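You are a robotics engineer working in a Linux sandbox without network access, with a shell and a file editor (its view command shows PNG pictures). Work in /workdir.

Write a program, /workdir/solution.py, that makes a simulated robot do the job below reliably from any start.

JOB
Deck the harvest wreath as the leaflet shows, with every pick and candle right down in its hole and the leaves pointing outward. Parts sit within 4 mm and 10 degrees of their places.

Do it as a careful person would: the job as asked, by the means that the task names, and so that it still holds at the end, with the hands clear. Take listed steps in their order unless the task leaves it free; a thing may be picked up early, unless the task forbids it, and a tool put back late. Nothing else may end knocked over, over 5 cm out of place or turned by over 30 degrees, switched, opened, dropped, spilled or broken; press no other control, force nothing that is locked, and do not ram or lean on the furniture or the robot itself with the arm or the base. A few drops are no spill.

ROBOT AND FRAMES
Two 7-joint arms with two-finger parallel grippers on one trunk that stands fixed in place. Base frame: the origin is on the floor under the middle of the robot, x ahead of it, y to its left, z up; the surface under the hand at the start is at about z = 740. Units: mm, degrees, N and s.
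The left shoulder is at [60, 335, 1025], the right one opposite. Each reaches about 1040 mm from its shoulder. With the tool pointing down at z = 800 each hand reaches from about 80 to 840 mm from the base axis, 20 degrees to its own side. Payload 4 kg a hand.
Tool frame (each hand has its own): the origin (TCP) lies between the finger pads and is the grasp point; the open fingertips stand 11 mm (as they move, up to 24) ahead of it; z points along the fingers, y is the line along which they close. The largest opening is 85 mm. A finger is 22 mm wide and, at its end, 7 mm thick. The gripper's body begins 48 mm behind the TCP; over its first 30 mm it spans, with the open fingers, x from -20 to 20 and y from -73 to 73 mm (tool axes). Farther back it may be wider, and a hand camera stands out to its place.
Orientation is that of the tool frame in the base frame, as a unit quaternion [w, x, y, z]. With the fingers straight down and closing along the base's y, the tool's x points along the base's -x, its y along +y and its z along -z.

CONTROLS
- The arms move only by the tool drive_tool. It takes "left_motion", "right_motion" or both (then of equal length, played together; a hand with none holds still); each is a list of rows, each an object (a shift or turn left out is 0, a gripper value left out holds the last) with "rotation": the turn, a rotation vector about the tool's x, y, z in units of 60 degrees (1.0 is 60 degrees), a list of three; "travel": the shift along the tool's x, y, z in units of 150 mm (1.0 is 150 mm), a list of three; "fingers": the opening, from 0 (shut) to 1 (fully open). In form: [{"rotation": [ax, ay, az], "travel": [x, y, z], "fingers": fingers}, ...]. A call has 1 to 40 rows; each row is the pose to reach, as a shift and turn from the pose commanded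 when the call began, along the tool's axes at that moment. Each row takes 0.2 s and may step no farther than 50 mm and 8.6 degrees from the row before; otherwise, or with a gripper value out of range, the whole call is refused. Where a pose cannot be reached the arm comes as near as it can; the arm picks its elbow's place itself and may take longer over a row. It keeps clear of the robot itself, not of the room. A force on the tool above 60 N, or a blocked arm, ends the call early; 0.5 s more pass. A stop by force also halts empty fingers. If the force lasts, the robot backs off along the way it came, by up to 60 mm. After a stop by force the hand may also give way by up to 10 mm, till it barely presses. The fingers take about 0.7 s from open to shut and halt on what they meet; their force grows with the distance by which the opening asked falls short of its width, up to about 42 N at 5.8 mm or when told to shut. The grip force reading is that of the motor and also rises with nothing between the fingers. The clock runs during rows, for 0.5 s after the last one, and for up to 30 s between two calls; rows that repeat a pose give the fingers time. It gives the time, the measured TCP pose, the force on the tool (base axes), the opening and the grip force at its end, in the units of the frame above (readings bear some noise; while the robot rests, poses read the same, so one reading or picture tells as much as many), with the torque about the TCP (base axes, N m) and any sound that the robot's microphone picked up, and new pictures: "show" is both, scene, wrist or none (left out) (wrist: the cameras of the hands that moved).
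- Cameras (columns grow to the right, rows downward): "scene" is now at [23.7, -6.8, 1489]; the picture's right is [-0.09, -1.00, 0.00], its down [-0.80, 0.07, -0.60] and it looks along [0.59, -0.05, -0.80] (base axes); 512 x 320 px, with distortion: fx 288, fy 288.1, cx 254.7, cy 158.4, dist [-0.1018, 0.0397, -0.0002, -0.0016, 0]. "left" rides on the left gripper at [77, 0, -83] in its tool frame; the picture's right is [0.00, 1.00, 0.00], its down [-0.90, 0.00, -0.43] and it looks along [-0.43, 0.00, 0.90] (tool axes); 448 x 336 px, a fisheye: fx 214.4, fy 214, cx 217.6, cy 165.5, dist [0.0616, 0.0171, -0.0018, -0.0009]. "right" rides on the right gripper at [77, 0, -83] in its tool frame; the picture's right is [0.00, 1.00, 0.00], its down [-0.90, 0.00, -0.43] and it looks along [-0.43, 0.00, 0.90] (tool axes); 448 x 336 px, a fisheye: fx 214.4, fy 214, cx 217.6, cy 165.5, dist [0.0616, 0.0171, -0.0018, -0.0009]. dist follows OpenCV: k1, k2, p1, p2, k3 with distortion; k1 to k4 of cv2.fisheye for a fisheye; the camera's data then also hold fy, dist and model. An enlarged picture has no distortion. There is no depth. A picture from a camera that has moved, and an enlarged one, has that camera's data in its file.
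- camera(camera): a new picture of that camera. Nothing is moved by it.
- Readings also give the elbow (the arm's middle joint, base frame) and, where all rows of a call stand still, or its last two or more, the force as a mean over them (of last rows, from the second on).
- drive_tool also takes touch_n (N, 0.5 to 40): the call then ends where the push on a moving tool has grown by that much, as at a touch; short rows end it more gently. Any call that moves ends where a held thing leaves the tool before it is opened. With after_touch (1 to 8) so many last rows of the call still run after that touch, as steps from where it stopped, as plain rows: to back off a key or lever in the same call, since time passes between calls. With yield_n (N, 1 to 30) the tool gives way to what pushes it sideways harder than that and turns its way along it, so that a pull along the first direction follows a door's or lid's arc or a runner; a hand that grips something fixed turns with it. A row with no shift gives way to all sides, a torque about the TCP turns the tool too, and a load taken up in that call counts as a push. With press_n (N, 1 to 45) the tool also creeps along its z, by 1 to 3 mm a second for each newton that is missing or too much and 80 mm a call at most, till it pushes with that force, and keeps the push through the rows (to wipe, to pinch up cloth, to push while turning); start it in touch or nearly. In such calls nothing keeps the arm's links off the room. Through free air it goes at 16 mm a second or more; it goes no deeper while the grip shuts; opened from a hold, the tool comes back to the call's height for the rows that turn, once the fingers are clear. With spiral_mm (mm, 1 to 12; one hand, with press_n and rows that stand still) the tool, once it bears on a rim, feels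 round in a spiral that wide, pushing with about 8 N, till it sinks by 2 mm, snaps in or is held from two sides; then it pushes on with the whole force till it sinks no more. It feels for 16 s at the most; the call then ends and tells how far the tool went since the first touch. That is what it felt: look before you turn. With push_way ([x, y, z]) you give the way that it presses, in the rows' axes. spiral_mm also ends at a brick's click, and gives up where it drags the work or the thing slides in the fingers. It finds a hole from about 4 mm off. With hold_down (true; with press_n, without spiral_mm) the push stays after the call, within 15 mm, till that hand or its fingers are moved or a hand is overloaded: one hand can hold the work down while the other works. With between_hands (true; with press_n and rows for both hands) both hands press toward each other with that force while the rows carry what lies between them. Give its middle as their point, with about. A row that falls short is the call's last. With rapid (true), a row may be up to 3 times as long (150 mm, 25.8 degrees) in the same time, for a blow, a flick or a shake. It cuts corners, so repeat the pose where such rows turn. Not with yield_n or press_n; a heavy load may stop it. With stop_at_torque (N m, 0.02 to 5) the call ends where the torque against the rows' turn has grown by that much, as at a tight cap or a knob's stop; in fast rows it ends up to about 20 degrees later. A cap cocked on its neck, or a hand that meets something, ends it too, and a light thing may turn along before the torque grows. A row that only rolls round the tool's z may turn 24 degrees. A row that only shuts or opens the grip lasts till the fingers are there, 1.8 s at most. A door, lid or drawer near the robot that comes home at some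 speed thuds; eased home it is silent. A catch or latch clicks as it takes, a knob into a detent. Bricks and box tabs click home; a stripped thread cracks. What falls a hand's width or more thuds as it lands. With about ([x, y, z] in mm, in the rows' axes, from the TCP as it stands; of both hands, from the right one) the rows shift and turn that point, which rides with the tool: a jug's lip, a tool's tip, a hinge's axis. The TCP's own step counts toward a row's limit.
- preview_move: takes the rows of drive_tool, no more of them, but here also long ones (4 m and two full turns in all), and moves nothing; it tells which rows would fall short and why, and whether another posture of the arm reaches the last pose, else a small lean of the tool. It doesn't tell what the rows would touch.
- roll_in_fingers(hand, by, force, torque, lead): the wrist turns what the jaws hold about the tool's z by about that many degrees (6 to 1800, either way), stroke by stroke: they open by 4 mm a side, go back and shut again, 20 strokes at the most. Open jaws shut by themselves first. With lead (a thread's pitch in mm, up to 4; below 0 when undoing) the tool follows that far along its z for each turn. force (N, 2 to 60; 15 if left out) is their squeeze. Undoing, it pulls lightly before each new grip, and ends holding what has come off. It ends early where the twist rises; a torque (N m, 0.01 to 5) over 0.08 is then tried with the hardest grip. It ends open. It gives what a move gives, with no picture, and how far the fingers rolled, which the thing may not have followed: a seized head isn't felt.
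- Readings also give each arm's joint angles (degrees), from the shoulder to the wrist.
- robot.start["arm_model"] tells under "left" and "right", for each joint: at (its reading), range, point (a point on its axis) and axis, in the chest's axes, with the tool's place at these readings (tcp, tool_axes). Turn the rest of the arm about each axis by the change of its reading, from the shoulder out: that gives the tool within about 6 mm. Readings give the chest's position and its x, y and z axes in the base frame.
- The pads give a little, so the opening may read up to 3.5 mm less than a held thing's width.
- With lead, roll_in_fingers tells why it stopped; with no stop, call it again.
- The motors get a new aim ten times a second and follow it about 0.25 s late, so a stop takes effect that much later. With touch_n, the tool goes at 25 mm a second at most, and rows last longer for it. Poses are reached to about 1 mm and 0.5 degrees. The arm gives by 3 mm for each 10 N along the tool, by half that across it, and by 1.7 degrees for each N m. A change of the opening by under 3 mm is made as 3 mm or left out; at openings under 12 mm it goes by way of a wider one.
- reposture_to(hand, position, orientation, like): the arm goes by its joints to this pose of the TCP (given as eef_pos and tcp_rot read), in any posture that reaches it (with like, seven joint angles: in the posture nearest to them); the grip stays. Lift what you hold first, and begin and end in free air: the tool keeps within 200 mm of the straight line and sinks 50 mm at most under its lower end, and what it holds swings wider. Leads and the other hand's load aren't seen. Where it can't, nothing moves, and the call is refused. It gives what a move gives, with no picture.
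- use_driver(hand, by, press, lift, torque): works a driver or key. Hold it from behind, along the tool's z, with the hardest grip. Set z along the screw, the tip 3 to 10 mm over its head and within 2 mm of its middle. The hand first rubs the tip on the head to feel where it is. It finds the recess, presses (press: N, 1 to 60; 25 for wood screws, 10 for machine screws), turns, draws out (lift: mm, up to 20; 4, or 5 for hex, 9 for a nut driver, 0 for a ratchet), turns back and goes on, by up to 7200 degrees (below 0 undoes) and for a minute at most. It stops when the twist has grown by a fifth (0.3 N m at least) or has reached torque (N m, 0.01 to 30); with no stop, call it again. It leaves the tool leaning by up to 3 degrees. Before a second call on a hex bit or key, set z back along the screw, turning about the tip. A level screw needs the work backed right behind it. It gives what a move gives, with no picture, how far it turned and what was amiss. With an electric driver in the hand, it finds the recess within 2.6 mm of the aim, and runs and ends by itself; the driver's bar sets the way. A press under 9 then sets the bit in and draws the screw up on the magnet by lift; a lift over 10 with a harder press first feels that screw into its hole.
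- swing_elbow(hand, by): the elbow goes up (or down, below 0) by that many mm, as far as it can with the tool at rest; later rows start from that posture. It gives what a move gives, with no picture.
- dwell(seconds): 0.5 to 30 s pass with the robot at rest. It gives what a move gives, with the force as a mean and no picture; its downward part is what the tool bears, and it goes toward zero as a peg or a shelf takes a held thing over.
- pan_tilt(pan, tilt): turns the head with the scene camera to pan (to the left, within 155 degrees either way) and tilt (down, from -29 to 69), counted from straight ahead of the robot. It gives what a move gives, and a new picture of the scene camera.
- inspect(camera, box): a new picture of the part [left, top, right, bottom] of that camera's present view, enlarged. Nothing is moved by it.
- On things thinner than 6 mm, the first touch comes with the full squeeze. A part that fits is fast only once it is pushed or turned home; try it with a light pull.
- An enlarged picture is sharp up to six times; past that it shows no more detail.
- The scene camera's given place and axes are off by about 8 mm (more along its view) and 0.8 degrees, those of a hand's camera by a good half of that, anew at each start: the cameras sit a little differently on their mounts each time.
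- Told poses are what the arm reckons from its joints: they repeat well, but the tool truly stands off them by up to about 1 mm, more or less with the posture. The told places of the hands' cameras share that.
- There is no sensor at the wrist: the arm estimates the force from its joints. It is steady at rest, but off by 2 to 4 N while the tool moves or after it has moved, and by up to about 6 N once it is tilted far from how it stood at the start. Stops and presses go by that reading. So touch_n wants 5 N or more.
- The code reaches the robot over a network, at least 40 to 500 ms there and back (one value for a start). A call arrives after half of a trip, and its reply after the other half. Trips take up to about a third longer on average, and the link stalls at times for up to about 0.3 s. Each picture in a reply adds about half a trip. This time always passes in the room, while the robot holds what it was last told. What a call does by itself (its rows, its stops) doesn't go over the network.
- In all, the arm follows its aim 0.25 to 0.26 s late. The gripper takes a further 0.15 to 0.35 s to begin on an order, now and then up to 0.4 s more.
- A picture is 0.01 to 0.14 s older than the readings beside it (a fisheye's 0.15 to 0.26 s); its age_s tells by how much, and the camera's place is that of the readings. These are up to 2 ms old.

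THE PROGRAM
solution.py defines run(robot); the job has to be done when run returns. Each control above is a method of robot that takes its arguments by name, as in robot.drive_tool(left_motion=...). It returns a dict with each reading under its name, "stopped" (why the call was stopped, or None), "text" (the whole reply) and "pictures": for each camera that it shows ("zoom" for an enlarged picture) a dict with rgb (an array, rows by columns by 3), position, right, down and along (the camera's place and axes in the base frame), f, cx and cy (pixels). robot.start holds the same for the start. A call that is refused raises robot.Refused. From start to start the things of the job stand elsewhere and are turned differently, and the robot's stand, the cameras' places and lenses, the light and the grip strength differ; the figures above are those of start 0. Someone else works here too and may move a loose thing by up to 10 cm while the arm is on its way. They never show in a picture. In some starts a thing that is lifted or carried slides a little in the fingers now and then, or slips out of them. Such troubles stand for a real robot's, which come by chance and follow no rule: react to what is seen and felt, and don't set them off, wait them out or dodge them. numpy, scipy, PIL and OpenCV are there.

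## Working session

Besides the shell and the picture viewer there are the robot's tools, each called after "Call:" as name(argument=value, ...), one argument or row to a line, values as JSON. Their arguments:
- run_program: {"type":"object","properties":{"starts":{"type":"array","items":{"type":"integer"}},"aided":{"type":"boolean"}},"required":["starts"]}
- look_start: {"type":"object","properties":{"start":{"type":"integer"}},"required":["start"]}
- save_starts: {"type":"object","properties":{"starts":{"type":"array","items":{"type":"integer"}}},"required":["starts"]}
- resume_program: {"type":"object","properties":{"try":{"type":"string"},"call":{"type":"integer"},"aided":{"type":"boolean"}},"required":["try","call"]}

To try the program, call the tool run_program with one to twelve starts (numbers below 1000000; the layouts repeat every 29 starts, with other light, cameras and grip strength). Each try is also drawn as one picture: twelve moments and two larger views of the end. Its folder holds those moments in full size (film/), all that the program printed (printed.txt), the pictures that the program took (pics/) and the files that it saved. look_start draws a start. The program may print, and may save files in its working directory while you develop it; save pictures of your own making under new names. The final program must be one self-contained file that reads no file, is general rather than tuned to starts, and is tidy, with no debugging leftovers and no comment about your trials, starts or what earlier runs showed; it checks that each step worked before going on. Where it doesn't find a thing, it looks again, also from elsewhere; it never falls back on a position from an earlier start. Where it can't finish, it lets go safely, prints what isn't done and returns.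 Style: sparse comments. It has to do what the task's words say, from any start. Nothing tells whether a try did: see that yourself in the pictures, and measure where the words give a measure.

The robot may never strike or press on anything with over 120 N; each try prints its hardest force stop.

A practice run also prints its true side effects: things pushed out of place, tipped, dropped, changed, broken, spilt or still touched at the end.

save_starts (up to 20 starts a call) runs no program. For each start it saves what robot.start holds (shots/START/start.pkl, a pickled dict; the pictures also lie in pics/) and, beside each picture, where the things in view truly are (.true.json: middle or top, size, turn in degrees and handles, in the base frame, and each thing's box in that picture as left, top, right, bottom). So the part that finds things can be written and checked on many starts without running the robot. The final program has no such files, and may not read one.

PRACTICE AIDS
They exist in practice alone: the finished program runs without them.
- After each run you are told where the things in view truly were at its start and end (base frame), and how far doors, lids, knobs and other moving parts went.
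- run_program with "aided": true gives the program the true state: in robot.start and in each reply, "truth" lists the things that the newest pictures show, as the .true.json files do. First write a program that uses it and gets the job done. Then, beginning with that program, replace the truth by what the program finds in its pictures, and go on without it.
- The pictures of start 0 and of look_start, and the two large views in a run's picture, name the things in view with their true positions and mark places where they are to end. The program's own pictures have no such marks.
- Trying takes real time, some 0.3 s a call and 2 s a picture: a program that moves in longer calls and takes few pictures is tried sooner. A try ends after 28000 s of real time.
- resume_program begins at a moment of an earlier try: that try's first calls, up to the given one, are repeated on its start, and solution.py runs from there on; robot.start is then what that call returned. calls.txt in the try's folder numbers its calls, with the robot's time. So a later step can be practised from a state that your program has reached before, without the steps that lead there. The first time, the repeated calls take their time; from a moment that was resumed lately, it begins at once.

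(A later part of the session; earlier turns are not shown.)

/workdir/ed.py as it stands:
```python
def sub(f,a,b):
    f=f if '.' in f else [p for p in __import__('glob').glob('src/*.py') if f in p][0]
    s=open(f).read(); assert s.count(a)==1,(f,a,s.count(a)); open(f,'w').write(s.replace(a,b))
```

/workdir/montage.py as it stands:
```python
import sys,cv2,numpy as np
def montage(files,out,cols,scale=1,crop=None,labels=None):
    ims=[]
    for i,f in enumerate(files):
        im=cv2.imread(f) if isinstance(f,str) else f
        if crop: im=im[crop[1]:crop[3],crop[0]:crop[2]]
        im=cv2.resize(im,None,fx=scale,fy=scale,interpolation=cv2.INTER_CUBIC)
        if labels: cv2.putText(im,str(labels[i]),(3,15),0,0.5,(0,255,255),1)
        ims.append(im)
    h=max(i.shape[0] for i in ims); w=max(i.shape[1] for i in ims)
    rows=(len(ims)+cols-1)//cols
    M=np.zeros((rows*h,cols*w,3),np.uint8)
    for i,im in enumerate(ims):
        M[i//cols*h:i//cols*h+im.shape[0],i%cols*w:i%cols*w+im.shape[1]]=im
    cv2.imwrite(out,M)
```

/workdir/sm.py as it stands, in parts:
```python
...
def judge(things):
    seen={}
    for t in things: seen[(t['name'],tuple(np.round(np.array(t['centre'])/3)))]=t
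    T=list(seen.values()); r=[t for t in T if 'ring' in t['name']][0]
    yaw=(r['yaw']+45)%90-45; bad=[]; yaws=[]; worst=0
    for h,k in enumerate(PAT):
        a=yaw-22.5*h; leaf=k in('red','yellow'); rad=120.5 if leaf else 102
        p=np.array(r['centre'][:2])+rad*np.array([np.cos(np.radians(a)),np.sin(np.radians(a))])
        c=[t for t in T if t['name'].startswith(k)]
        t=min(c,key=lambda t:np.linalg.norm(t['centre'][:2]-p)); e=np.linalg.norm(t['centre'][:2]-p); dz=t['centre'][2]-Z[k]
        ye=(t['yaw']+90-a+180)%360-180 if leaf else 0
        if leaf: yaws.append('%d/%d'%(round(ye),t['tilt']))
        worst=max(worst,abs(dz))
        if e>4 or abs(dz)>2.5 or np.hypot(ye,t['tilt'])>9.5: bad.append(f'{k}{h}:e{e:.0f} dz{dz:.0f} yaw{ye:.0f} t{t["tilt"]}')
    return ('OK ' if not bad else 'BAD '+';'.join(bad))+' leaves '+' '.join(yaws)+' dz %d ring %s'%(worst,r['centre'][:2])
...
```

Call:
run_program(
  starts=[59,60,61,62,63,64,65,66,67,68],
  aided=true,
)

```text
start 59: the program ran to its end; ended at 943 s after 537 calls; force stops 0; side effects: none; picture: runs/014_start59/film.png
truly, at the start (base frame, mm): vine wreath ring middle [603.0, -7.0, 762.0], turned -90.0 degrees; beeswax candle middle [645.0, 267.0, 792.0], turned -90.0 degrees; red leaf pick middle [474.0, 232.0, 750.0], turned 112.0 degrees; orange pumpkin pick middle [401.0, 187.0, 766.0], turned 57.0 degrees; pine cone pick middle [640.0, 182.0, 783.0], turned -90.0 degrees; beeswax candle middle [710.0, 267.0, 792.0], turned -90.0 degrees; yellow leaf pick middle [570.0, 286.0, 779.0], turned 0.0 degrees; white pumpkin pick middle [570.0, 183.0, 777.0], turned -90.0 degrees; pine cone pick middle [710.0, 182.0, 783.0], turned -90.0 degrees; beeswax candle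 middle [641.0, -283.0, 792.0], turned -90.0 degrees; red leaf pick middle [535.0, -410.0, 745.0], turned -98.0 degrees; orange pumpkin pick middle [467.0, -233.0, 775.0], turned 149.0 degrees; pine cone pick middle [637.0, -198.0, 783.0], turned -90.0 degrees; beeswax candle middle [706.0, -283.0, 792.0], turned -90.0 degrees; yellow leaf pick middle [566.0, -300.0, 779.0], turned 180.0 degrees; white pumpkin pick middle [567.0, -197.0, 777.0], turned -90.0 degrees
truly, at the end (base frame, mm): vine wreath ring middle [603.0, -7.0, 762.0], turned -90.0 degrees; beeswax candle middle [676.0, 64.0, 797.0], turned -57.0 degrees; red leaf pick middle [714.0, -54.0, 785.0], turned -112.0 degrees; orange pumpkin pick middle [501.0, -7.0, 783.0], turned 142.0 degrees; pine cone pick middle [565.0, 87.0, 789.0], turned -115.0 degrees; beeswax candle middle [532.0, 65.0, 797.0], turned -155.0 degrees; yellow leaf pick middle [650.0, 104.0, 784.0], turned -23.0 degrees; white pumpkin pick middle [603.0, 95.0, 783.0], turned -139.0 degrees; pine cone pick middle [698.0, 31.0, 789.0], turned -135.0 degrees; beeswax candle middle [530.0, -79.0, 797.0], turned -150.0 degrees; red leaf pick middle [492.0, 40.0, 784.0], turned 67.0 degrees; orange pumpkin pick middle [706.0, -8.0, 783.0], turned 115.0 degrees; pine cone pick middle [509.0, -46.0, 789.0], turned -54.0 degrees; beeswax candle middle [675.0, -80.0, 797.0], turned -116.0 degrees; yellow leaf pick middle [556.0, -118.0, 784.0], turned 154.0 degrees; white pumpkin pick middle [603.0, -110.0, 783.0], turned -39.0 degrees
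Trying again, as the right arm has no clear way.
The wreath is decked.

start 60: the program ran to its end; ended at 1077 s after 562 calls; force stops 1, the hardest at 60 N; side effects: none; picture: runs/014_start60/film.png
truly, at the start (base frame, mm): vine wreath ring middle [605.0, -15.0, 762.0], turned -90.0 degrees; beeswax candle middle [645.0, 260.0, 792.0], turned -90.0 degrees; red leaf pick middle [444.0, 243.0, 749.0], turned -131.0 degrees; orange pumpkin pick middle [439.0, 135.0, 766.0], turned -156.0 degrees; pine cone pick middle [640.0, 175.0, 783.0], turned -90.0 degrees; beeswax candle middle [710.0, 260.0, 792.0], turned -90.0 degrees; yellow leaf pick middle [561.0, 262.0, 772.0], turned 173.0 degrees; white pumpkin pick middle [549.0, 194.0, 776.0], turned -30.0 degrees; pine cone pick middle [710.0, 175.0, 783.0], turned -90.0 degrees; beeswax candle middle [645.0, -290.0, 792.0], turned -90.0 degrees; red leaf pick middle [430.0, -351.0, 745.0], turned -107.0 degrees; orange pumpkin pick middle [458.0, -243.0, 766.0], turned -126.0 degrees; pine cone pick middle [640.0, -205.0, 783.0], turned -90.0 degrees; beeswax candle middle [710.0, -290.0, 792.0], turned -90.0 degrees; yellow leaf pick middle [570.0, -308.0, 779.0], turned -180.0 degrees; white pumpkin pick middle [585.0, -186.0, 777.0], turned -115.0 degrees
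truly, at the end (base frame, mm): vine wreath ring middle [605.0, -15.0, 762.0], turned -90.0 degrees; beeswax candle middle [677.0, 58.0, 797.0], turned -38.0 degrees; red leaf pick middle [717.0, -61.0, 784.0], turned -113.0 degrees; orange pumpkin pick middle [503.0, -16.0, 783.0], turned -77.0 degrees; pine cone pick middle [699.0, 24.0, 789.0], turned -84.0 degrees; beeswax candle middle [532.0, 57.0, 797.0], turned -122.0 degrees; yellow leaf pick middle [651.0, 97.0, 785.0], turned -21.0 degrees; white pumpkin pick middle [604.0, 87.0, 783.0], turned 54.0 degrees; pine cone pick middle [566.0, 79.0, 789.0], turned 36.0 degrees; beeswax candle middle [532.0, -87.0, 797.0], turned 102.0 degrees; red leaf pick middle [495.0, 30.0, 785.0], turned 68.0 degrees; orange pumpkin pick middle [707.0, -14.0, 783.0], turned -30.0 degrees; pine cone pick middle [644.0, -109.0, 789.0], turned -109.0 degrees; beeswax candle middle [678.0, -87.0, 797.0], turned -88.0 degrees; yellow leaf pick middle [561.0, -127.0, 785.0], turned 163.0 degrees; white pumpkin pick middle [606.0, -117.0, 783.0], turned -99.0 degrees
Trying again, as the left arm was stopped on its way.
The wreath is decked.

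start 61: the program ran to its end; ended at 1137 s after 610 calls; force stops 0; side effects: none; picture: runs/014_start61/film.png
truly, at the start (base frame, mm): vine wreath ring middle [605.0, -15.0, 762.0], turned -90.0 degrees; beeswax candle middle [645.0, 260.0, 792.0], turned -90.0 degrees; red leaf pick middle [495.0, 244.0, 777.0], turned -116.0 degrees; orange pumpkin pick middle [474.0, 158.0, 775.0], turned 20.0 degrees; pine cone pick middle [640.0, 175.0, 783.0], turned -90.0 degrees; beeswax candle middle [710.0, 260.0, 792.0], turned -90.0 degrees; yellow leaf pick middle [570.0, 278.0, 779.0], turned 0.0 degrees; white pumpkin pick middle [570.0, 175.0, 777.0], turned -90.0 degrees; pine cone pick middle [710.0, 175.0, 783.0], turned -90.0 degrees; beeswax candle middle [645.0, -290.0, 792.0], turned -90.0 degrees; red leaf pick middle [489.0, -303.0, 763.0], turned 3.0 degrees; orange pumpkin pick middle [420.0, -225.0, 766.0], turned 161.0 degrees; pine cone pick middle [640.0, -205.0, 783.0], turned -90.0 degrees; beeswax candle middle [710.0, -290.0, 792.0], turned -90.0 degrees; yellow leaf pick middle [573.0, -383.0, 745.0], turned -80.0 degrees; white pumpkin pick middle [556.0, -186.0, 776.0], turned 65.0 degrees
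truly, at the end (base frame, mm): vine wreath ring middle [605.0, -15.0, 762.0], turned -90.0 degrees; beeswax candle middle [678.0, 57.0, 797.0], turned -136.0 degrees; red leaf pick middle [717.0, -61.0, 785.0], turned -113.0 degrees; orange pumpkin pick middle [503.0, -16.0, 783.0], turned 20.0 degrees; pine cone pick middle [566.0, 79.0, 789.0], turned 21.0 degrees; beeswax candle middle [532.0, 57.0, 797.0], turned -149.0 degrees; yellow leaf pick middle [652.0, 96.0, 785.0], turned -26.0 degrees; white pumpkin pick middle [605.0, 87.0, 783.0], turned -4.0 degrees; pine cone pick middle [699.0, 24.0, 789.0], turned -143.0 degrees; beeswax candle middle [533.0, -87.0, 797.0], turned -26.0 degrees; red leaf pick middle [494.0, 32.0, 784.0], turned 66.0 degrees; orange pumpkin pick middle [707.0, -15.0, 783.0], turned 156.0 degrees; pine cone pick middle [644.0, -109.0, 789.0], turned -112.0 degrees; beeswax candle middle [677.0, -87.0, 797.0], turned -106.0 degrees; yellow leaf pick middle [559.0, -127.0, 784.0], turned 159.0 degrees; white pumpkin pick middle [606.0, -117.0, 783.0], turned 24.0 degrees
Trying again, as the red leaf has moved.
The wreath is decked.

start 62: the program ran to its end; ended at 1090 s after 619 calls; force stops 0; side effects: none; picture: runs/014_start62/film.png
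truly, at the start (base frame, mm): vine wreath ring middle [601.0, -33.0, 762.0], turned 85.0 degrees; beeswax candle middle [645.0, 260.0, 792.0], turned -90.0 degrees; red leaf pick middle [485.0, 311.0, 750.0], turned -2.0 degrees; orange pumpkin pick middle [500.0, 175.0, 777.0], turned -90.0 degrees; pine cone pick middle [640.0, 175.0, 783.0], turned -90.0 degrees; beeswax candle middle [710.0, 260.0, 792.0], turned -90.0 degrees; yellow leaf pick middle [576.0, 313.0, 750.0], turned -18.0 degrees; white pumpkin pick middle [558.0, 204.0, 775.0], turned 131.0 degrees; pine cone pick middle [738.0, 190.0, 781.0], turned 75.0 degrees; beeswax candle middle [645.0, -290.0, 792.0], turned -90.0 degrees; red leaf pick middle [446.0, -380.0, 745.0], turned 125.0 degrees; orange pumpkin pick middle [418.0, -175.0, 766.0], turned -110.0 degrees; pine cone pick middle [640.0, -205.0, 783.0], turned -90.0 degrees; beeswax candle middle [710.0, -290.0, 792.0], turned -90.0 degrees; yellow leaf pick middle [570.0, -308.0, 779.0], turned 180.0 degrees; white pumpkin pick middle [570.0, -205.0, 777.0], turned -90.0 degrees
truly, at the end (base frame, mm): vine wreath ring middle [601.0, -33.0, 762.0], turned 85.0 degrees; beeswax candle middle [678.0, 33.0, 797.0], turned 157.0 degrees; red leaf pick middle [493.0, 21.0, 784.0], turned 66.0 degrees; orange pumpkin pick middle [499.0, -25.0, 783.0], turned -102.0 degrees; pine cone pick middle [570.0, 64.0, 789.0], turned 15.0 degrees; beeswax candle middle [535.0, 44.0, 797.0], turned -115.0 degrees; yellow leaf pick middle [655.0, 75.0, 785.0], turned -25.0 degrees; white pumpkin pick middle [609.0, 69.0, 783.0], turned -146.0 degrees; pine cone pick middle [698.0, -2.0, 789.0], turned 88.0 degrees; beeswax candle middle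 [523.0, -99.0, 797.0], turned -17.0 degrees; red leaf pick middle [709.0, -88.0, 784.0], turned -116.0 degrees; orange pumpkin pick middle [702.0, -41.0, 783.0], turned -96.0 degrees; pine cone pick middle [632.0, -130.0, 789.0], turned -113.0 degrees; beeswax candle middle [667.0, -111.0, 797.0], turned -41.0 degrees; yellow leaf pick middle [546.0, -141.0, 784.0], turned 152.0 degrees; white pumpkin pick middle [593.0, -135.0, 783.0], turned -79.0 degrees
The wreath is decked.

start 63: the program ran to its end; ended at 1252 s after 699 calls; force stops 0; side effects: none; picture: runs/014_start63/film.png
truly, at the start (base frame, mm): vine wreath ring middle [604.0, -4.0, 762.0], turned -93.0 degrees; beeswax candle middle [656.0, 269.0, 792.0], turned -93.0 degrees; red leaf pick middle [493.0, 284.0, 758.0], turned -6.0 degrees; orange pumpkin pick middle [429.0, 242.0, 759.0], turned 32.0 degrees; pine cone pick middle [647.0, 184.0, 783.0], turned -93.0 degrees; beeswax candle middle [721.0, 265.0, 792.0], turned -93.0 degrees; yellow leaf pick middle [582.0, 290.0, 779.0], turned -3.0 degrees; white pumpkin pick middle [577.0, 187.0, 777.0], turned -93.0 degrees; pine cone pick middle [717.0, 181.0, 783.0], turned -93.0 degrees; beeswax candle middle [631.0, -281.0, 792.0], turned -93.0 degrees; red leaf pick middle [490.0, -325.0, 749.0], turned -38.0 degrees; orange pumpkin pick middle [410.0, -206.0, 766.0], turned -9.0 degrees; pine cone pick middle [630.0, -196.0, 783.0], turned -93.0 degrees; beeswax candle middle [696.0, -284.0, 792.0], turned -93.0 degrees; yellow leaf pick middle [555.0, -295.0, 779.0], turned 177.0 degrees; white pumpkin pick middle [560.0, -193.0, 777.0], turned -93.0 degrees
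truly, at the end (base frame, mm): vine wreath ring middle [604.0, -4.0, 762.0], turned -93.0 degrees; beeswax candle middle [535.0, 71.0, 797.0], turned -63.0 degrees; red leaf pick middle [494.0, 47.0, 784.0], turned 65.0 degrees; orange pumpkin pick middle [502.0, 0.0, 783.0], turned -81.0 degrees; pine cone pick middle [569.0, 91.0, 789.0], turned 0.0 degrees; beeswax candle middle [679.0, 65.0, 797.0], turned -36.0 degrees; yellow leaf pick middle [656.0, 105.0, 784.0], turned -28.0 degrees; white pumpkin pick middle [608.0, 98.0, 783.0], turned -6.0 degrees; pine cone pick middle [700.0, 30.0, 789.0], turned -84.0 degrees; beeswax candle middle [672.0, -80.0, 797.0], turned -76.0 degrees; red leaf pick middle [713.0, -56.0, 784.0], turned -116.0 degrees; orange pumpkin pick middle [706.0, -9.0, 783.0], turned -81.0 degrees; pine cone pick middle [508.0, -39.0, 789.0], turned -53.0 degrees; beeswax candle middle [528.0, -73.0, 797.0], turned -118.0 degrees; yellow leaf pick middle [552.0, -113.0, 784.0], turned 153.0 degrees; white pumpkin pick middle [599.0, -107.0, 783.0], turned -101.0 degrees
Trying again, as the orange pumpkin slipped.
Trying again, as the orange pumpkin slipped.
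Trying again, as the orange pumpkin slipped.
The wreath is decked.

start 64: the program ran to its end; ended at 1066 s after 572 calls; force stops 0; side effects: none; picture: runs/014_start64/film.png
truly, at the start (base frame, mm): vine wreath ring middle [605.0, -15.0, 762.0], turned -90.0 degrees; beeswax candle middle [645.0, 260.0, 792.0], turned -90.0 degrees; red leaf pick middle [435.0, 213.0, 749.0], turned -115.0 degrees; orange pumpkin pick middle [467.0, 159.0, 775.0], turned -25.0 degrees; pine cone pick middle [640.0, 175.0, 783.0], turned -90.0 degrees; beeswax candle middle [710.0, 260.0, 792.0], turned -90.0 degrees; yellow leaf pick middle [551.0, 281.0, 763.0], turned 116.0 degrees; white pumpkin pick middle [570.0, 175.0, 777.0], turned -90.0 degrees; pine cone pick middle [710.0, 175.0, 783.0], turned -90.0 degrees; beeswax candle middle [645.0, -290.0, 792.0], turned -90.0 degrees; red leaf pick middle [387.0, -303.0, 745.0], turned 120.0 degrees; orange pumpkin pick middle [433.0, -134.0, 766.0], turned 152.0 degrees; pine cone pick middle [640.0, -205.0, 783.0], turned -90.0 degrees; beeswax candle middle [710.0, -290.0, 792.0], turned -90.0 degrees; yellow leaf pick middle [570.0, -308.0, 779.0], turned -180.0 degrees; white pumpkin pick middle [581.0, -186.0, 777.0], turned 168.0 degrees
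truly, at the end (base frame, mm): vine wreath ring middle [605.0, -15.0, 762.0], turned -90.0 degrees; beeswax candle middle [533.0, 57.0, 797.0], turned -50.0 degrees; red leaf pick middle [494.0, 30.0, 785.0], turned 69.0 degrees; orange pumpkin pick middle [503.0, -15.0, 783.0], turned -91.0 degrees; pine cone pick middle [566.0, 79.0, 789.0], turned 31.0 degrees; beeswax candle middle [677.0, 57.0, 797.0], turned -43.0 degrees; yellow leaf pick middle [559.0, -126.0, 784.0], turned 157.0 degrees; white pumpkin pick middle [604.0, 87.0, 783.0], turned -87.0 degrees; pine cone pick middle [699.0, 25.0, 789.0], turned -58.0 degrees; beeswax candle middle [532.0, -87.0, 797.0], turned 104.0 degrees; red leaf pick middle [716.0, -60.0, 785.0], turned -112.0 degrees; orange pumpkin pick middle [707.0, -14.0, 783.0], turned 92.0 degrees; pine cone pick middle [644.0, -109.0, 789.0], turned -117.0 degrees; beeswax candle middle [677.0, -87.0, 797.0], turned -78.0 degrees; yellow leaf pick middle [651.0, 96.0, 785.0], turned -22.0 degrees; white pumpkin pick middle [606.0, -117.0, 783.0], turned 169.0 degrees
The wreath is decked.

start 65: the program ran to its end; ended at 1221 s after 677 calls; force stops 0; side effects: none; picture: runs/014_start65/film.png
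truly, at the start (base frame, mm): vine wreath ring middle [605.0, -115.0, 762.0], turned -90.0 degrees; beeswax candle middle [645.0, 160.0, 792.0], turned -90.0 degrees; red leaf pick middle [477.0, 153.0, 751.0], turned 46.0 degrees; orange pumpkin pick middle [500.0, 75.0, 777.0], turned -90.0 degrees; pine cone pick middle [640.0, 75.0, 783.0], turned -90.0 degrees; beeswax candle middle [710.0, 160.0, 792.0], turned -90.0 degrees; yellow leaf pick middle [570.0, 178.0, 779.0], turned 0.0 degrees; white pumpkin pick middle [570.0, 103.0, 775.0], turned 91.0 degrees; pine cone pick middle [710.0, 75.0, 783.0], turned -90.0 degrees; beeswax candle middle [645.0, -390.0, 792.0], turned -90.0 degrees; red leaf pick middle [511.0, -435.0, 758.0], turned -3.0 degrees; orange pumpkin pick middle [413.0, -335.0, 766.0], turned 176.0 degrees; pine cone pick middle [640.0, -305.0, 783.0], turned -90.0 degrees; beeswax candle middle [710.0, -390.0, 792.0], turned -90.0 degrees; yellow leaf pick middle [570.0, -408.0, 779.0], turned -180.0 degrees; white pumpkin pick middle [570.0, -305.0, 777.0], turned -90.0 degrees
truly, at the end (base frame, mm): vine wreath ring middle [605.0, -115.0, 762.0], turned -90.0 degrees; beeswax candle middle [533.0, -42.0, 797.0], turned 9.0 degrees; red leaf pick middle [493.0, -69.0, 784.0], turned 68.0 degrees; orange pumpkin pick middle [503.0, -115.0, 783.0], turned -140.0 degrees; pine cone pick middle [699.0, -76.0, 789.0], turned -160.0 degrees; beeswax candle middle [677.0, -42.0, 797.0], turned -113.0 degrees; yellow leaf pick middle [651.0, -4.0, 785.0], turned -23.0 degrees; white pumpkin pick middle [605.0, -13.0, 783.0], turned 102.0 degrees; pine cone pick middle [511.0, -153.0, 789.0], turned -119.0 degrees; beeswax candle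 middle [677.0, -186.0, 797.0], turned -28.0 degrees; red leaf pick middle [717.0, -161.0, 784.0], turned -112.0 degrees; orange pumpkin pick middle [707.0, -114.0, 783.0], turned 138.0 degrees; pine cone pick middle [567.0, -20.0, 789.0], turned -94.0 degrees; beeswax candle middle [534.0, -187.0, 797.0], turned -99.0 degrees; yellow leaf pick middle [559.0, -226.0, 785.0], turned 156.0 degrees; white pumpkin pick middle [606.0, -217.0, 783.0], turned -82.0 degrees
Trying again, as the red leaf has moved.
Trying again, as no way to take the red leaf.
Trying again, as no way to take the red leaf.
Trying again, as no way to take the red leaf.
Trying again, as no way to take the red leaf.
Trying again, as no way to take the red leaf.
Trying again, as no way to take the red leaf.
The wreath is decked.

start 66: the program ran to its end; ended at 1005 s after 585 calls; force stops 0; side effects: none; picture: runs/014_start66/film.png
truly, at the start (base frame, mm): vine wreath ring middle [619.0, -32.0, 762.0], turned 2.0 degrees; beeswax candle middle [645.0, 260.0, 792.0], turned -90.0 degrees; red leaf pick middle [411.0, 235.0, 745.0], turned 162.0 degrees; orange pumpkin pick middle [468.0, 143.0, 775.0], turned 168.0 degrees; pine cone pick middle [640.0, 175.0, 783.0], turned -90.0 degrees; beeswax candle middle [710.0, 260.0, 792.0], turned -90.0 degrees; yellow leaf pick middle [532.0, 311.0, 752.0], turned 46.0 degrees; white pumpkin pick middle [572.0, 154.0, 776.0], turned 95.0 degrees; pine cone pick middle [710.0, 175.0, 783.0], turned -90.0 degrees; beeswax candle middle [645.0, -290.0, 792.0], turned -90.0 degrees; red leaf pick middle [403.0, -338.0, 745.0], turned 145.0 degrees; orange pumpkin pick middle [453.0, -250.0, 766.0], turned -67.0 degrees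; pine cone pick middle [640.0, -205.0, 783.0], turned -90.0 degrees; beeswax candle middle [710.0, -290.0, 792.0], turned -90.0 degrees; yellow leaf pick middle [551.0, -341.0, 750.0], turned 177.0 degrees; white pumpkin pick middle [570.0, -205.0, 777.0], turned -90.0 degrees
truly, at the end (base frame, mm): vine wreath ring middle [619.0, -32.0, 762.0], turned 2.0 degrees; beeswax candle middle [689.0, 43.0, 797.0], turned -8.0 degrees; red leaf pick middle [732.0, -74.0, 784.0], turned -110.0 degrees; orange pumpkin pick middle [517.0, -36.0, 783.0], turned 91.0 degrees; pine cone pick middle [577.0, 61.0, 789.0], turned 34.0 degrees; beeswax candle middle [545.0, 37.0, 797.0], turned -89.0 degrees; yellow leaf pick middle [576.0, -145.0, 785.0], turned 157.0 degrees; white pumpkin pick middle [615.0, 70.0, 783.0], turned 131.0 degrees; pine cone pick middle [712.0, 11.0, 789.0], turned -88.0 degrees; beeswax candle middle [549.0, -106.0, 797.0], turned -26.0 degrees; red leaf pick middle [506.0, 11.0, 784.0], turned 69.0 degrees; orange pumpkin pick middle [721.0, -27.0, 783.0], turned -13.0 degrees; pine cone pick middle [661.0, -125.0, 789.0], turned -109.0 degrees; beeswax candle middle [694.0, -101.0, 797.0], turned -103.0 degrees; yellow leaf pick middle [661.0, 81.0, 785.0], turned -20.0 degrees; white pumpkin pick middle [623.0, -134.0, 783.0], turned -44.0 degrees
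Trying again, as the yellow leaf slipped.
The wreath is decked.

start 67: the program ran to its end; ended at 1265 s after 626 calls; force stops 0; side effects: none; picture: runs/014_start67/film.png
truly, at the start (base frame, mm): vine wreath ring middle [705.0, -72.0, 762.0], turned -90.0 degrees; beeswax candle middle [746.0, 203.0, 792.0], turned -90.0 degrees; red leaf pick middle [489.0, 205.0, 745.0], turned 101.0 degrees; orange pumpkin pick middle [511.0, 102.0, 766.0], turned 47.0 degrees; pine cone pick middle [741.0, 118.0, 783.0], turned -90.0 degrees; beeswax candle middle [811.0, 202.0, 792.0], turned -90.0 degrees; yellow leaf pick middle [686.0, 171.0, 754.0], turned -104.0 degrees; white pumpkin pick middle [671.0, 118.0, 777.0], turned -90.0 degrees; pine cone pick middle [859.0, 126.0, 761.0], turned 99.0 degrees; beeswax candle middle [743.0, -347.0, 792.0], turned -90.0 degrees; red leaf pick middle [558.0, -393.0, 750.0], turned 55.0 degrees; orange pumpkin pick middle [595.0, -302.0, 764.0], turned -125.0 degrees; pine cone pick middle [739.0, -262.0, 783.0], turned -90.0 degrees; beeswax candle middle [808.0, -348.0, 792.0], turned -90.0 degrees; yellow leaf pick middle [668.0, -365.0, 779.0], turned 180.0 degrees; white pumpkin pick middle [669.0, -262.0, 777.0], turned -90.0 degrees
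truly, at the end (base frame, mm): vine wreath ring middle [717.0, -98.0, 762.0], turned -96.0 degrees; beeswax candle middle [653.0, -19.0, 797.0], turned -71.0 degrees; red leaf pick middle [611.0, -41.0, 785.0], turned 62.0 degrees; orange pumpkin pick middle [615.0, -88.0, 783.0], turned -24.0 degrees; pine cone pick middle [688.0, -1.0, 789.0], turned -92.0 degrees; beeswax candle middle [796.0, -34.0, 797.0], turned -118.0 degrees; yellow leaf pick middle [775.0, 7.0, 784.0], turned -31.0 degrees; white pumpkin pick middle [727.0, 3.0, 783.0], turned -120.0 degrees; pine cone pick middle [815.0, -69.0, 789.0], turned -11.0 degrees; beeswax candle middle [638.0, -163.0, 797.0], turned -116.0 degrees; red leaf pick middle [823.0, -157.0, 784.0], turned -120.0 degrees; orange pumpkin pick middle [818.0, -109.0, 783.0], turned 5.0 degrees; pine cone pick middle [619.0, -127.0, 789.0], turned -117.0 degrees; beeswax candle middle [781.0, -178.0, 797.0], turned -62.0 degrees; yellow leaf pick middle [659.0, -204.0, 784.0], turned 151.0 degrees; white pumpkin pick middle [707.0, -200.0, 783.0], turned -117.0 degrees
The wreath is decked.

start 68: the program ran to its end; ended at 1401 s after 723 calls; force stops 0; side effects: none; picture: runs/014_start68/film.png
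truly, at the start (base frame, mm): vine wreath ring middle [666.0, -26.0, 762.0], turned 5.0 degrees; beeswax candle middle [695.0, 260.0, 792.0], turned -90.0 degrees; red leaf pick middle [524.0, 254.0, 750.0], turned 39.0 degrees; orange pumpkin pick middle [472.0, 167.0, 766.0], turned -152.0 degrees; pine cone pick middle [690.0, 175.0, 783.0], turned -90.0 degrees; beeswax candle middle [760.0, 260.0, 792.0], turned -90.0 degrees; yellow leaf pick middle [628.0, 254.0, 763.0], turned 22.0 degrees; white pumpkin pick middle [607.0, 146.0, 775.0], turned 145.0 degrees; pine cone pick middle [760.0, 175.0, 783.0], turned -90.0 degrees; beeswax candle middle [695.0, -290.0, 792.0], turned -90.0 degrees; red leaf pick middle [504.0, -380.0, 745.0], turned 122.0 degrees; orange pumpkin pick middle [518.0, -236.0, 775.0], turned 158.0 degrees; pine cone pick middle [690.0, -205.0, 783.0], turned -90.0 degrees; beeswax candle middle [760.0, -290.0, 792.0], turned -90.0 degrees; yellow leaf pick middle [634.0, -313.0, 760.0], turned -6.0 degrees; white pumpkin pick middle [608.0, -224.0, 777.0], turned -36.0 degrees
truly, at the end (base frame, mm): vine wreath ring middle [666.0, -26.0, 762.0], turned 5.0 degrees; beeswax candle middle [588.0, 40.0, 797.0], turned -171.0 degrees; red leaf pick middle [552.0, 11.0, 785.0], turned 72.0 degrees; orange pumpkin pick middle [564.0, -35.0, 783.0], turned -133.0 degrees; pine cone pick middle [620.0, 65.0, 789.0], turned 22.0 degrees; beeswax candle middle [733.0, 52.0, 797.0], turned -92.0 degrees; yellow leaf pick middle [703.0, 89.0, 784.0], turned -18.0 degrees; white pumpkin pick middle [657.0, 76.0, 783.0], turned -120.0 degrees; pine cone pick middle [757.0, 21.0, 789.0], turned -147.0 degrees; beeswax candle middle [600.0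, -103.0, 797.0], turned -51.0 degrees; red leaf pick middle [780.0, -63.0, 785.0], turned -108.0 degrees; orange pumpkin pick middle [768.0, -17.0, 783.0], turned -62.0 degrees; pine cone pick middle [575.0, -72.0, 789.0], turned -168.0 degrees; beeswax candle middle [744.0, -92.0, 797.0], turned -53.0 degrees; yellow leaf pick middle [629.0, -141.0, 784.0], turned 163.0 degrees; white pumpkin pick middle [675.0, -128.0, 783.0], turned -20.0 degrees
Trying again, as the pine cone has moved.
Trying again, as the yellow leaf was not made out in the fingers.
The wreath is decked.
```

```bash
cd /workdir; cp -r src src_v2; python sm.py 014 -v | cut -c1-150
```

```text
59(L1) t942 pick17 rest0 meas4 miss2 reseat0 trouble1 lost0 | BAD pine3:e144 dz0 yaw0 t0 leaves 0/3 -4/4 0/5 0/5 dz 1 ring [603.0, -7.0] | The wreath 
      279 v37 f14 insert 0 13.49 [ 0.11 -0.03] [ 0. -0.3 0.9]
      551 v73 f37 TROUBLE the right arm has no clear way
      677 v86 f44 rims [1 2] [1 2] 2.38
      704 v91 f46 rims [ 2 10 14] [ 2 6 10 14] 2.17
      832 v106 f57 insert 14 16.18 [-0.08 -0.07] [0.3 2.6 1.2]
      892 v115 f62 seat candle 10 [ 4.67 -1.68 0. ] 0.72
      906 v118 f62 seat candle 14 [ 4.91 -2.6 0. ] 0.63
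60(L2) t1075 pick17 rest0 meas5 miss4 reseat0 trouble1 lost0 | BAD pine7:e144 dz0 yaw0 t0 leaves 0/5 6/3 0/0 2/4 dz 1 ring [605.0, -15.0] | The wreath
      292 v35 f13 stop left stopped in row 6 (left hand): the force on the tool passed its limit at 60 N (the readings [480.26 133.99 7
      294 v35 f13 TROUBLE the left arm was stopped on its way
      659 v80 f39 own 0.30 0.73 0.39 [0.49 0.05 0.37]
      707 v85 f43 insert 13 17.80 [-0.46 -0.48] [-0.3 0.5 0.3]
      711 v85 f43 insert 13 19.20 [2.14 0.42] [-1.4 1.8 2.6]
      715 v85 f43 insert 13 19.00 [0.94 1.32] [-0.9 0. 1.8]
      720 v85 f43 insert 13 19.00 [-1.36 0.82] [ 1.4 0.5 -0.3]
61(L3) t1135 pick18 rest1 meas6 miss6 reseat0 trouble1 lost0 | BAD pine7:e144 dz0 yaw0 t0 leaves 0/4 2/5 -2/5 -4/4 dz 1 ring [605.0, -15.0] | The wrea
      570 v72 f37 TROUBLE the red leaf has moved
      776 v90 f46 insert 1 12.91 [-0.07 0.52] [-1.5 0.2 0.9]
      865 v102 f53 insert 6 15.05 [ 0.19 -0.09] [-0.7 -1. 0.1]
      902 v107 f57 insert 2 18.16 [ 0.01 -0.22] [-3.3 -0.3 1.6]
      906 v107 f57 insert 2 20.26 [ 1.51 -0.02] [-1.9 0.2 1.7]
      910 v107 f57 insert 2 19.66 [0.31 0.88] [-2.3 -1.1 2.9]
      1024 v119 f66 insert 14 15.02 [-0.26 0.18] [-0.1 0.4 -0.1]
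      1084 v128 f71 seat candle 6 [ 4.84 -1.41 0. ] 0.66
      1104 v131 f71 seat candle 14 [ 4.55 -1.89 0. ] 0.72
62(L4) t1090 pick17 rest1 meas6 miss2 reseat0 trouble1 lost0 | BAD pine7:e144 dz0 yaw0 t0 leaves 2/5 0/5 4/5 2/4 dz 1 ring [601.0, -33.0] | The wreath
      555 v71 f35 own 0.44 0.09 0.42 [-0.07 0.26 -0.03]
      586 v76 f39 own 0.38 0.08 0.04 [-0.09 0.01 -0.03]
      606 v81 f43 own 0.48 0.11 0.53 [-0.09 0.32 -0.04]
      626 v86 f47 own 0.44 0.05 0.09 [-0.06 -0.04 -0.01]
      933 v119 f67 insert 14 15.00 [0.15 0.04] [1.1 0.1 0.9]
      974 v124 f71 insert 14 3.68 [0.04 0.31] [-0.7 1. 8.3]
      980 v125 f72 TROUBLE the left arm refused a move (row 3 steps farther than a row can; nothing moved)
      992 v128 f72 seat candle 2 [ 4.87 -1.78 0. ] 0.76
      1025 v131 f72 seat candle 6 [ 5.15 -1.03 0. ] 0.74
      1038 v134 f72 seat candle 10 [ 4.92 -1.11 0. ] 0.72
      1066 v137 f72 seat candle 14 [ 5.18 -1.43 0. ] 0.72
63(L5) t1251 pick19 rest0 meas6 miss6 reseat0 trouble3 lost0 | BAD pine3:e144 dz0 yaw0 t0 leaves 0/5 -2/5 0/5 -2/5 dz 1 ring [604.0, -4.0] | The wreat
      299 v33 f10 stop right stopped in row 4 (right hand): the held thing left the tool; the commanded pose is now the [386.91 -0.03 9
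      301 v33 f10 TROUBLE the orange pumpkin slipped
      430 v54 f12 insert 4 13.59 [0.17 0.14] [-0.2 1.4 0.3]
      519 v62 f18 stop left stopped in row 10 (left hand): the held thing left the tool; the commanded pose is now the [387.22 -0.55 87
      521 v62 f18 TROUBLE the orange pumpkin slipped
      568 v66 f19 stop right stopped (right hand): the held thing left the tool; the commanded pose is now the measured [387.11 -0.63 8
      571 v66 f19 TROUBLE the orange pumpkin slipped
      1080 v131 f57 insert 10 15.52 [ 0.05 -0.42] [-1.5 -0.8 -1. ]
      1147 v140 f64 insert 14 14.72 [-0.29 0.32] [-2.2 0.2 -0.6]
      1172 v145 f68 insert 14 17.83 [ 0.12 -0.3 ] [-2.2 0.9 -0.6]
      1176 v145 f68 insert 14 18.53 [ 1.02 -0.1 ] [-2. -0.7 0.2]
      1180 v145 f68 insert 14 18.23 [0.42 0.4 ] [-2.8 -1.3 -0.2]
      1204 v149 f69 seat candle 10 [ 4.57 -1.91 0. ] 0.71
      1217 v152 f69 seat candle 14 [ 4.88 -2.37 0. ] 0.68
64(L6) t1064 pick16 rest0 meas8 miss4 reseat0 trouble0 lost0 | BAD pine7:e144 dz0 yaw0 t0 leaves 0/3 0/5 2/4 0/3 dz 1 ring [605.0, -15.0] | The wreath
      372 v51 f23 own 0.42 0.09 0.74 [-0.04 -0.57 -0.02]
      429 v60 f30 insert 7 14.79 [0.75 0.63] [0.3 0.2 1.7]
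      596 v80 f43 insert 5 12.78 [-0.37 -0.15] [-0.7 -1.6 -0.7]
      923 v112 f65 insert 10 15.23 [-0.42 -0.01] [-1.1 -0.2 1.2]
      998 v121 f72 insert 14 14.50 [0.1 0.24] [-0.3 -1.4 0.4]
65(L7) t1220 pick19 rest2 meas5 miss4 reseat0 trouble7 lost0 | BAD pine3:e144 dz0 yaw0 t0 leaves 0/5 -2/4 0/5 0/2 dz 1 ring [605.0, -115.0] | The wrea
      553 v73 f32 insert 13 15.78 [-0.01 0.6 ] [-0.6 0.4 1.3]
      575 v78 f36 own 0.52 0.09 0.39 [0.07 0.24 0.03]
      730 v93 f46 TROUBLE the red leaf has moved
      798 v100 f49 TROUBLE no way to take the red leaf
      816 v103 f49 TROUBLE no way to take the red leaf
      829 v106 f49 TROUBLE no way to take the red leaf
      850 v109 f49 TROUBLE no way to take the red leaf
      869 v112 f49 TROUBLE no way to take the red leaf
      887 v115 f49 TROUBLE no way to take the red leaf
      1031 v132 f55 insert 2 15.04 [ 0.13 -0.09] [-1. 0.7 -0.3]
      1062 v137 f59 insert 2 17.72 [0.21 0.15] [ 0.7 -1.6 0.1]
      1066 v137 f59 insert 2 20.22 [1.61 0.05] [0.7 0.3 0. ]
      1195 v153 f69 seat candle 6 [ 4.56 -1.14 0. ] 0.77
66(L8) t1004 pick17 rest0 meas6 miss3 reseat0 trouble2 lost0 | BAD pine7:e144 dz0 yaw0 t0 leaves 0/5 -2/4 0/5 0/4 dz 1 ring [619.0, -32.0] | The wreat
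      81 v13 f0 TROUBLE the right arm refused a move (row 5 steps farther than a row can; nothing moved)
      384 v55 f26 insert 7 14.58 [ 0.41 -0.2 ] [-0.8 0.8 2.4]
      676 v85 f47 stop right stopped in row 6 (right hand): the held thing left the tool; the commanded pose is now the [ 552.69 -342.2
      678 v85 f47 TROUBLE the yellow leaf slipped
      801 v102 f55 insert 2 14.83 [-0.85 0.22] [-0.7 0.3 1.7]
      882 v111 f62 insert 10 16.04 [ 0.37 -0.56] [-0.1 1.8 -1.3]
      974 v124 f70 seat candle 2 [ 4.73 -1.88 0. ] 0.70
67(L9) t1261 pick17 rest1 meas7 miss8 reseat0 trouble0 lost1 | BAD pine3:e144 dz0 yaw0 t0 leaves -2/5 0/4 0/3 -2/5 dz 1 ring [717.0, -98.0] | The wrea
      457 v52 f23 insert 3 12.81 [ 0.75 -0.44] [-0.2 0.4 -0.4]
      484 v57 f27 insert 3 15.39 [ 0.66 -0.35] [-0.5 0.1 0.8]
      489 v57 f27 insert 3 16.99 [1.56 0.35] [-0.9 -0.4 0.5]
      494 v57 f27 insert 3 15.29 [0.16 0.35] [-0.9 -0.1 1. ]
      716 v75 f36 rims [] []
      720 v76 f36 ring at [715.59 -99.6 775.06] [ 1 2 6 9 10 13 14]
      728 v77 f37 insert 13 17.94 [0.67 0.45] [-0.3 -1.8 2.2]
      807 v86 f44 insert 5 14.11 [ 0.06 -0.95] [-0.8 -0.2 0.8]
      888 v95 f51 insert 1 13.28 [-0.16 0.28] [ 1. 0.1 -0.2]
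      1060 v115 f64 insert 10 15.16 [-0.03 -0.32] [-0.2 -0.6 -0.9]
      1216 v132 f75 seat candle 6 [ 4.93 -0.79 0. ] 0.73
      1242 v135 f75 seat candle 2 [ 4.84 -0.58 0. ] 0.74
68(L10) t1399 pick21 rest3 meas11 miss3 reseat0 trouble2 lost0 | BAD pine3:e144 dz0 yaw0 t0 leaves 0/2 0/5 0/2 0/5 dz 1 ring [666.0, -26.0] | The wrea
      438 v58 f29 insert 3 12.04 [0.6 0.26] [-1.2 0. 0.7]
      527 v69 f38 TROUBLE the pine cone has moved
      619 v82 f43 own 0.00 0.03 0.04 [-0.05 -0.01 -0.01]
      637 v85 f46 TROUBLE the yellow leaf was not made out in the fingers
      818 v99 f52 insert 9 14.72 [ 0.42 -0.27] [0.3 2. 0.4]
      1010 v116 f63 own 0.31 0.17 0.14 [ 0.12 -0.08 0.12]
      1038 v121 f67 own 0.27 0.14 0.36 [ 0.15 -0.1 -0.02]
      1062 v126 f71 own 0.32 0.33 0.23 [ 0.26 -0.13 0.19]
      1084 v131 f75 own 0.39 0.48 0.40 [ 0.38 -0.15 0.29]
      1285 v152 f86 insert 10 14.64 [0.76 0.44] [-0.3 1.6 0.9]
```

```bash
cd /workdir; export OMP_NUM_THREADS=1; python - <<'E'
from ed import sub
sub('sm.py',"        if e>4 or","        if k=='pine' and e>60 and len(c)==3 and not skipped: skipped=1; continue\n        if e>4 or")
sub('sm.py',"worst=0\n","worst=0; skipped=0\n")
E
show(){ awk -v a=$2 -v b=$3 '{t=$1; sub("#","",t); if (t=="") t=$2; if (t+0>=a && t+0<=b) print}' runs/$1/dbg.txt | sed 's/  */ /g' | cut -c1-${4:-170}; }; declare -f show > show.sh; show 014_start60 255 330 260; grep -n "" runs/014_start60/calls.txt | awk -F'[: ]+' '1' | grep -E " (28[0-9]|29[0-6])\.[0-9]" | cut -c1-200 | head
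```

```text
# 260 c 18 v34 f12 confirm white 1.00 [0.7 0.19 0.42] 0.53
 260 c 19 v34 f12 PICK orange [ 458.07 -243.11 771.63] 0.00 right 10.00 [23.28] direct
# 274 c 19 v35 f13 confirm orange 1.00 [-0.42 0. 0.13] 0.01
# 280 c 19 v35 f13 grip 36.70 [0.6 0.9 1.6] [ 0.29 0.18 -0.07]
 292 c 20 v35 f13 stop left stopped in row 6 (left hand): the force on the tool passed its limit at 60 N (the readings [480.26 133.99 788.05]
 294 c 20 v35 f13 TROUBLE the left arm was stopped on its way
# 307 c 20 v35 f13 stop right stopped in row 2 (right hand): the force on the tool changed by as much as was asked; the [397.04 -25.4 799.7 ]
138:138 280.4 s drive_tool
139:139 281.8 s drive_tool
140:140 286.0 s drive_tool
141:141 288.4 s drive_tool
142:142 291.9 s drive_tool
143:143 293.7 s drive_tool
144:144 295.6 s drive_tool
```

```bash
cd /workdir; export OMP_NUM_THREADS=1; cat ld.py | head -40; sed -n 1,40p tp.py; ls runs/014_start60/ runs/014_start60/film runs/014_start60/pics | head -40 | tr '\n' ' '
```

```text
import json,cv2,numpy as np,glob,pickle
from lib import *
from montage import montage
def pic(f):
    j=json.load(open(f.replace('.png','.json'))); j['rgb']=cv2.imread(f)[...,::-1].copy(); return j
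def view_of(f):
    p=pic(f); return View.of(p,camera_pose(p))
def unpack(d):
    v=View.of(dict(rgb=d['rgb'],f=d['f'],cx=d['centre'][0],cy=d['centre'][1]),d['pose'].copy())
    v.open=np.unpackbits(d['open'])[:v.open.size].reshape(v.open.shape); return v
def bgr(a): return np.ascontiguousarray(np.clip(a,0,255).astype(np.uint8)[...,::-1])
DATA={int(d.split('start')[1]):d for d in glob.glob('runs/009_*')+glob.glob('runs/010_*')}
def load(s):
    D=pickle.load(open(DATA[s]+'/log.pkl','rb'))
    for l in D['log']:
        l['v']=unpack(l['view'])
        if l['tag']=='cal' and l['side']!='scene':
            i=['left','right'].index(l['side']); l['v'].pose=D['off'][i]@l['v'].pose@D['err'][i]
    return D
def truth(s):
    return json.load(open(f'shots/{s%29}/pics/000_scene.true.json'))['things']
def rect(v,T,x0,x1,y0,y1,res=0.5,grid=10):
    xs=np.arange(x1,x0,-res); ys=np.arange(y1,y0,-res)
    X=carry(T,lattice(xs,ys,[0]).reshape(-1,3)).reshape(len(xs),len(ys),3)
    im=bgr(v.sample(X)); 
    if grid:
        o=im.copy()
        for x in range(int(np.ceil(x0/grid))*grid,int(x1)+1,grid):
            r=int(round((x1-x)/res)); cv2.line(o,(0,r),(im.shape[1],r),(255,0,0) if x%50 else (0,0,255),1)
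        for y in range(int(np.ceil(y0/grid))*grid,int(y1)+1,grid):
            c=int(round((y1-y)/res)); cv2.line(o,(c,0),(c,im.shape[0]),(255,0,0) if y%50 else (0,0,255),1)
        im=cv2.addWeighted(im,0.75,o,0.25,0)
        for x in range(int(np.ceil(x0/50))*50,int(x1)+1,50): cv2.putText(im,str(x),(2,int((x1-x)/res)-2),0,0.45,(0,255,255),1)
        for y in range(int(np.ceil(y0/50))*50,int(y1)+1,50): cv2.putText(im,str(y),(int((y1-y)/res)+2,12),0,0.45,(0,255,255),1)
    return im
def board_truth(s):
    c=np.array([t['centre'] for t in truth(s) if 'candle' in t['name']])
    P=json.load(open(f'shots/{s%29}/pics/000_scene.true.json'))
    c=c[np.argsort(c[:,1])]; d=c[2:].mean(0)-c[:2].mean(0); yaw=np.degrees(np.arctan2(-d[0],d[1]))
    return level(*c.mean(0)[:2],749,yaw)@shift((-72.5,0,0))
from ld import *
import lib,sys,time
from multiprocessing import Pool
np.set_printoptions(precision=1,suppress=True,linewidth=200)
class Rb: pass
R=pickle.load(open('fits.pkl','rb'))
def one(s):
    rb=Rb(); rb.start=pickle.load(open(f'shots/{s%29}/start.pkl','rb')); rd=dict(rb.start)
    arms=[Arm(rb,rd,x) for x in ('left','right')]
    V,w=pickle.load(open(f'/tmp/views{s}.pkl','rb'))
    for a in arms: a.world=w
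    for s_,_,_,p in R:
        if s_==s and p.quality>0.57 and not any(norm(q.middle-carry(p.pose,SHAPES[p.kind].middle))<15 for q in w.parts):
            w.parts.append(Part(p.kind,p.pose))
    out=[f'== {s} ring {w.ring[:2,3]} n {len(w.parts)}']
    for kinds in STEPS:
        for p in [p for p in w.parts if p.kind in kinds]:
          for rep in range(3):
            t=time.process_time(); tg=seats; r=plan_pick(arms,p,seats(w,p),25)
            if r is None: tg=rests; r=plan_pick(arms,p,rests(w,p),40)
            if r is None: out.append(f'{p.kind} {p.middle} t{p.tilt:.0f} NO PLAN {time.process_time()-t:.1f}s'); break
            arm,tool=r; tool=p.pose@tool; c0=clearance_at(w,tool[None],p)[0]; o0=opening_at(w,tool,p)-p.shape.width
            arm.held=Part(p.kind,inv(tool)@p.pose); w.parts.remove(p)
            pose=plan_place(arm,tg(w,arm.held),40); t2=pose@inv(arm.held.pose)
            g=carry(arm.held.pose,UP*np.mean(p.shape.span))
            hole=int(norm(w.mouths()[:16]-pose[:3,3],axis=1).argmin()) if tg is seats else None
            out.append(f'{p.kind:6s} t{p.tilt:3.0f} {arm.side[0]} tilt {angle(tool[:3,2],-UP):2.0f} clr {c0:4.1f} play {o0/2:.0f} | x {g[0]:+.0f} d {tip_reach(p.shape.width)-g[2]:2.0f} | {hole} tilt {angle(t2[:3,2],-UP):2.0f} clr {clearance_at(w,t2[None],p)[0]:4.1f} {time.process_time()-t:.1f}s')
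            arm.held=None; p.pose=pose; p.hole=hole; w.parts.append(p)
            if hole is not None: break
    return '\n'.join(out)
if __name__=='__main__':
    with Pool(2) as P:
        for o in P.imap(one,list(map(int,sys.argv[1:])) or sorted(DATA)): print(o)
runs/014_start60/: calls.txt dbg.txt end.jpg film film.png leaflet.jpg log.pkl pics printed.txt solution.py  runs/014_start60/film: 00_0s.png 01_40s.png 02_77s.png 03_115s.png 04_176s.png 05_248s.png 06_384s.png 07_530s.png 08_694s.png 09_811s.png 10_950s.png 11_1077s.png  runs/014_start60/pics: 000_left.json 000_left.png 000_right.json 000_right.png 000_scene.json 000_scene.png 003_zoom.json 003_zoom.png 007_zoom.json 007_zoom.png 012_zoom.json 012_zoom.png 018_zoom.json 
```

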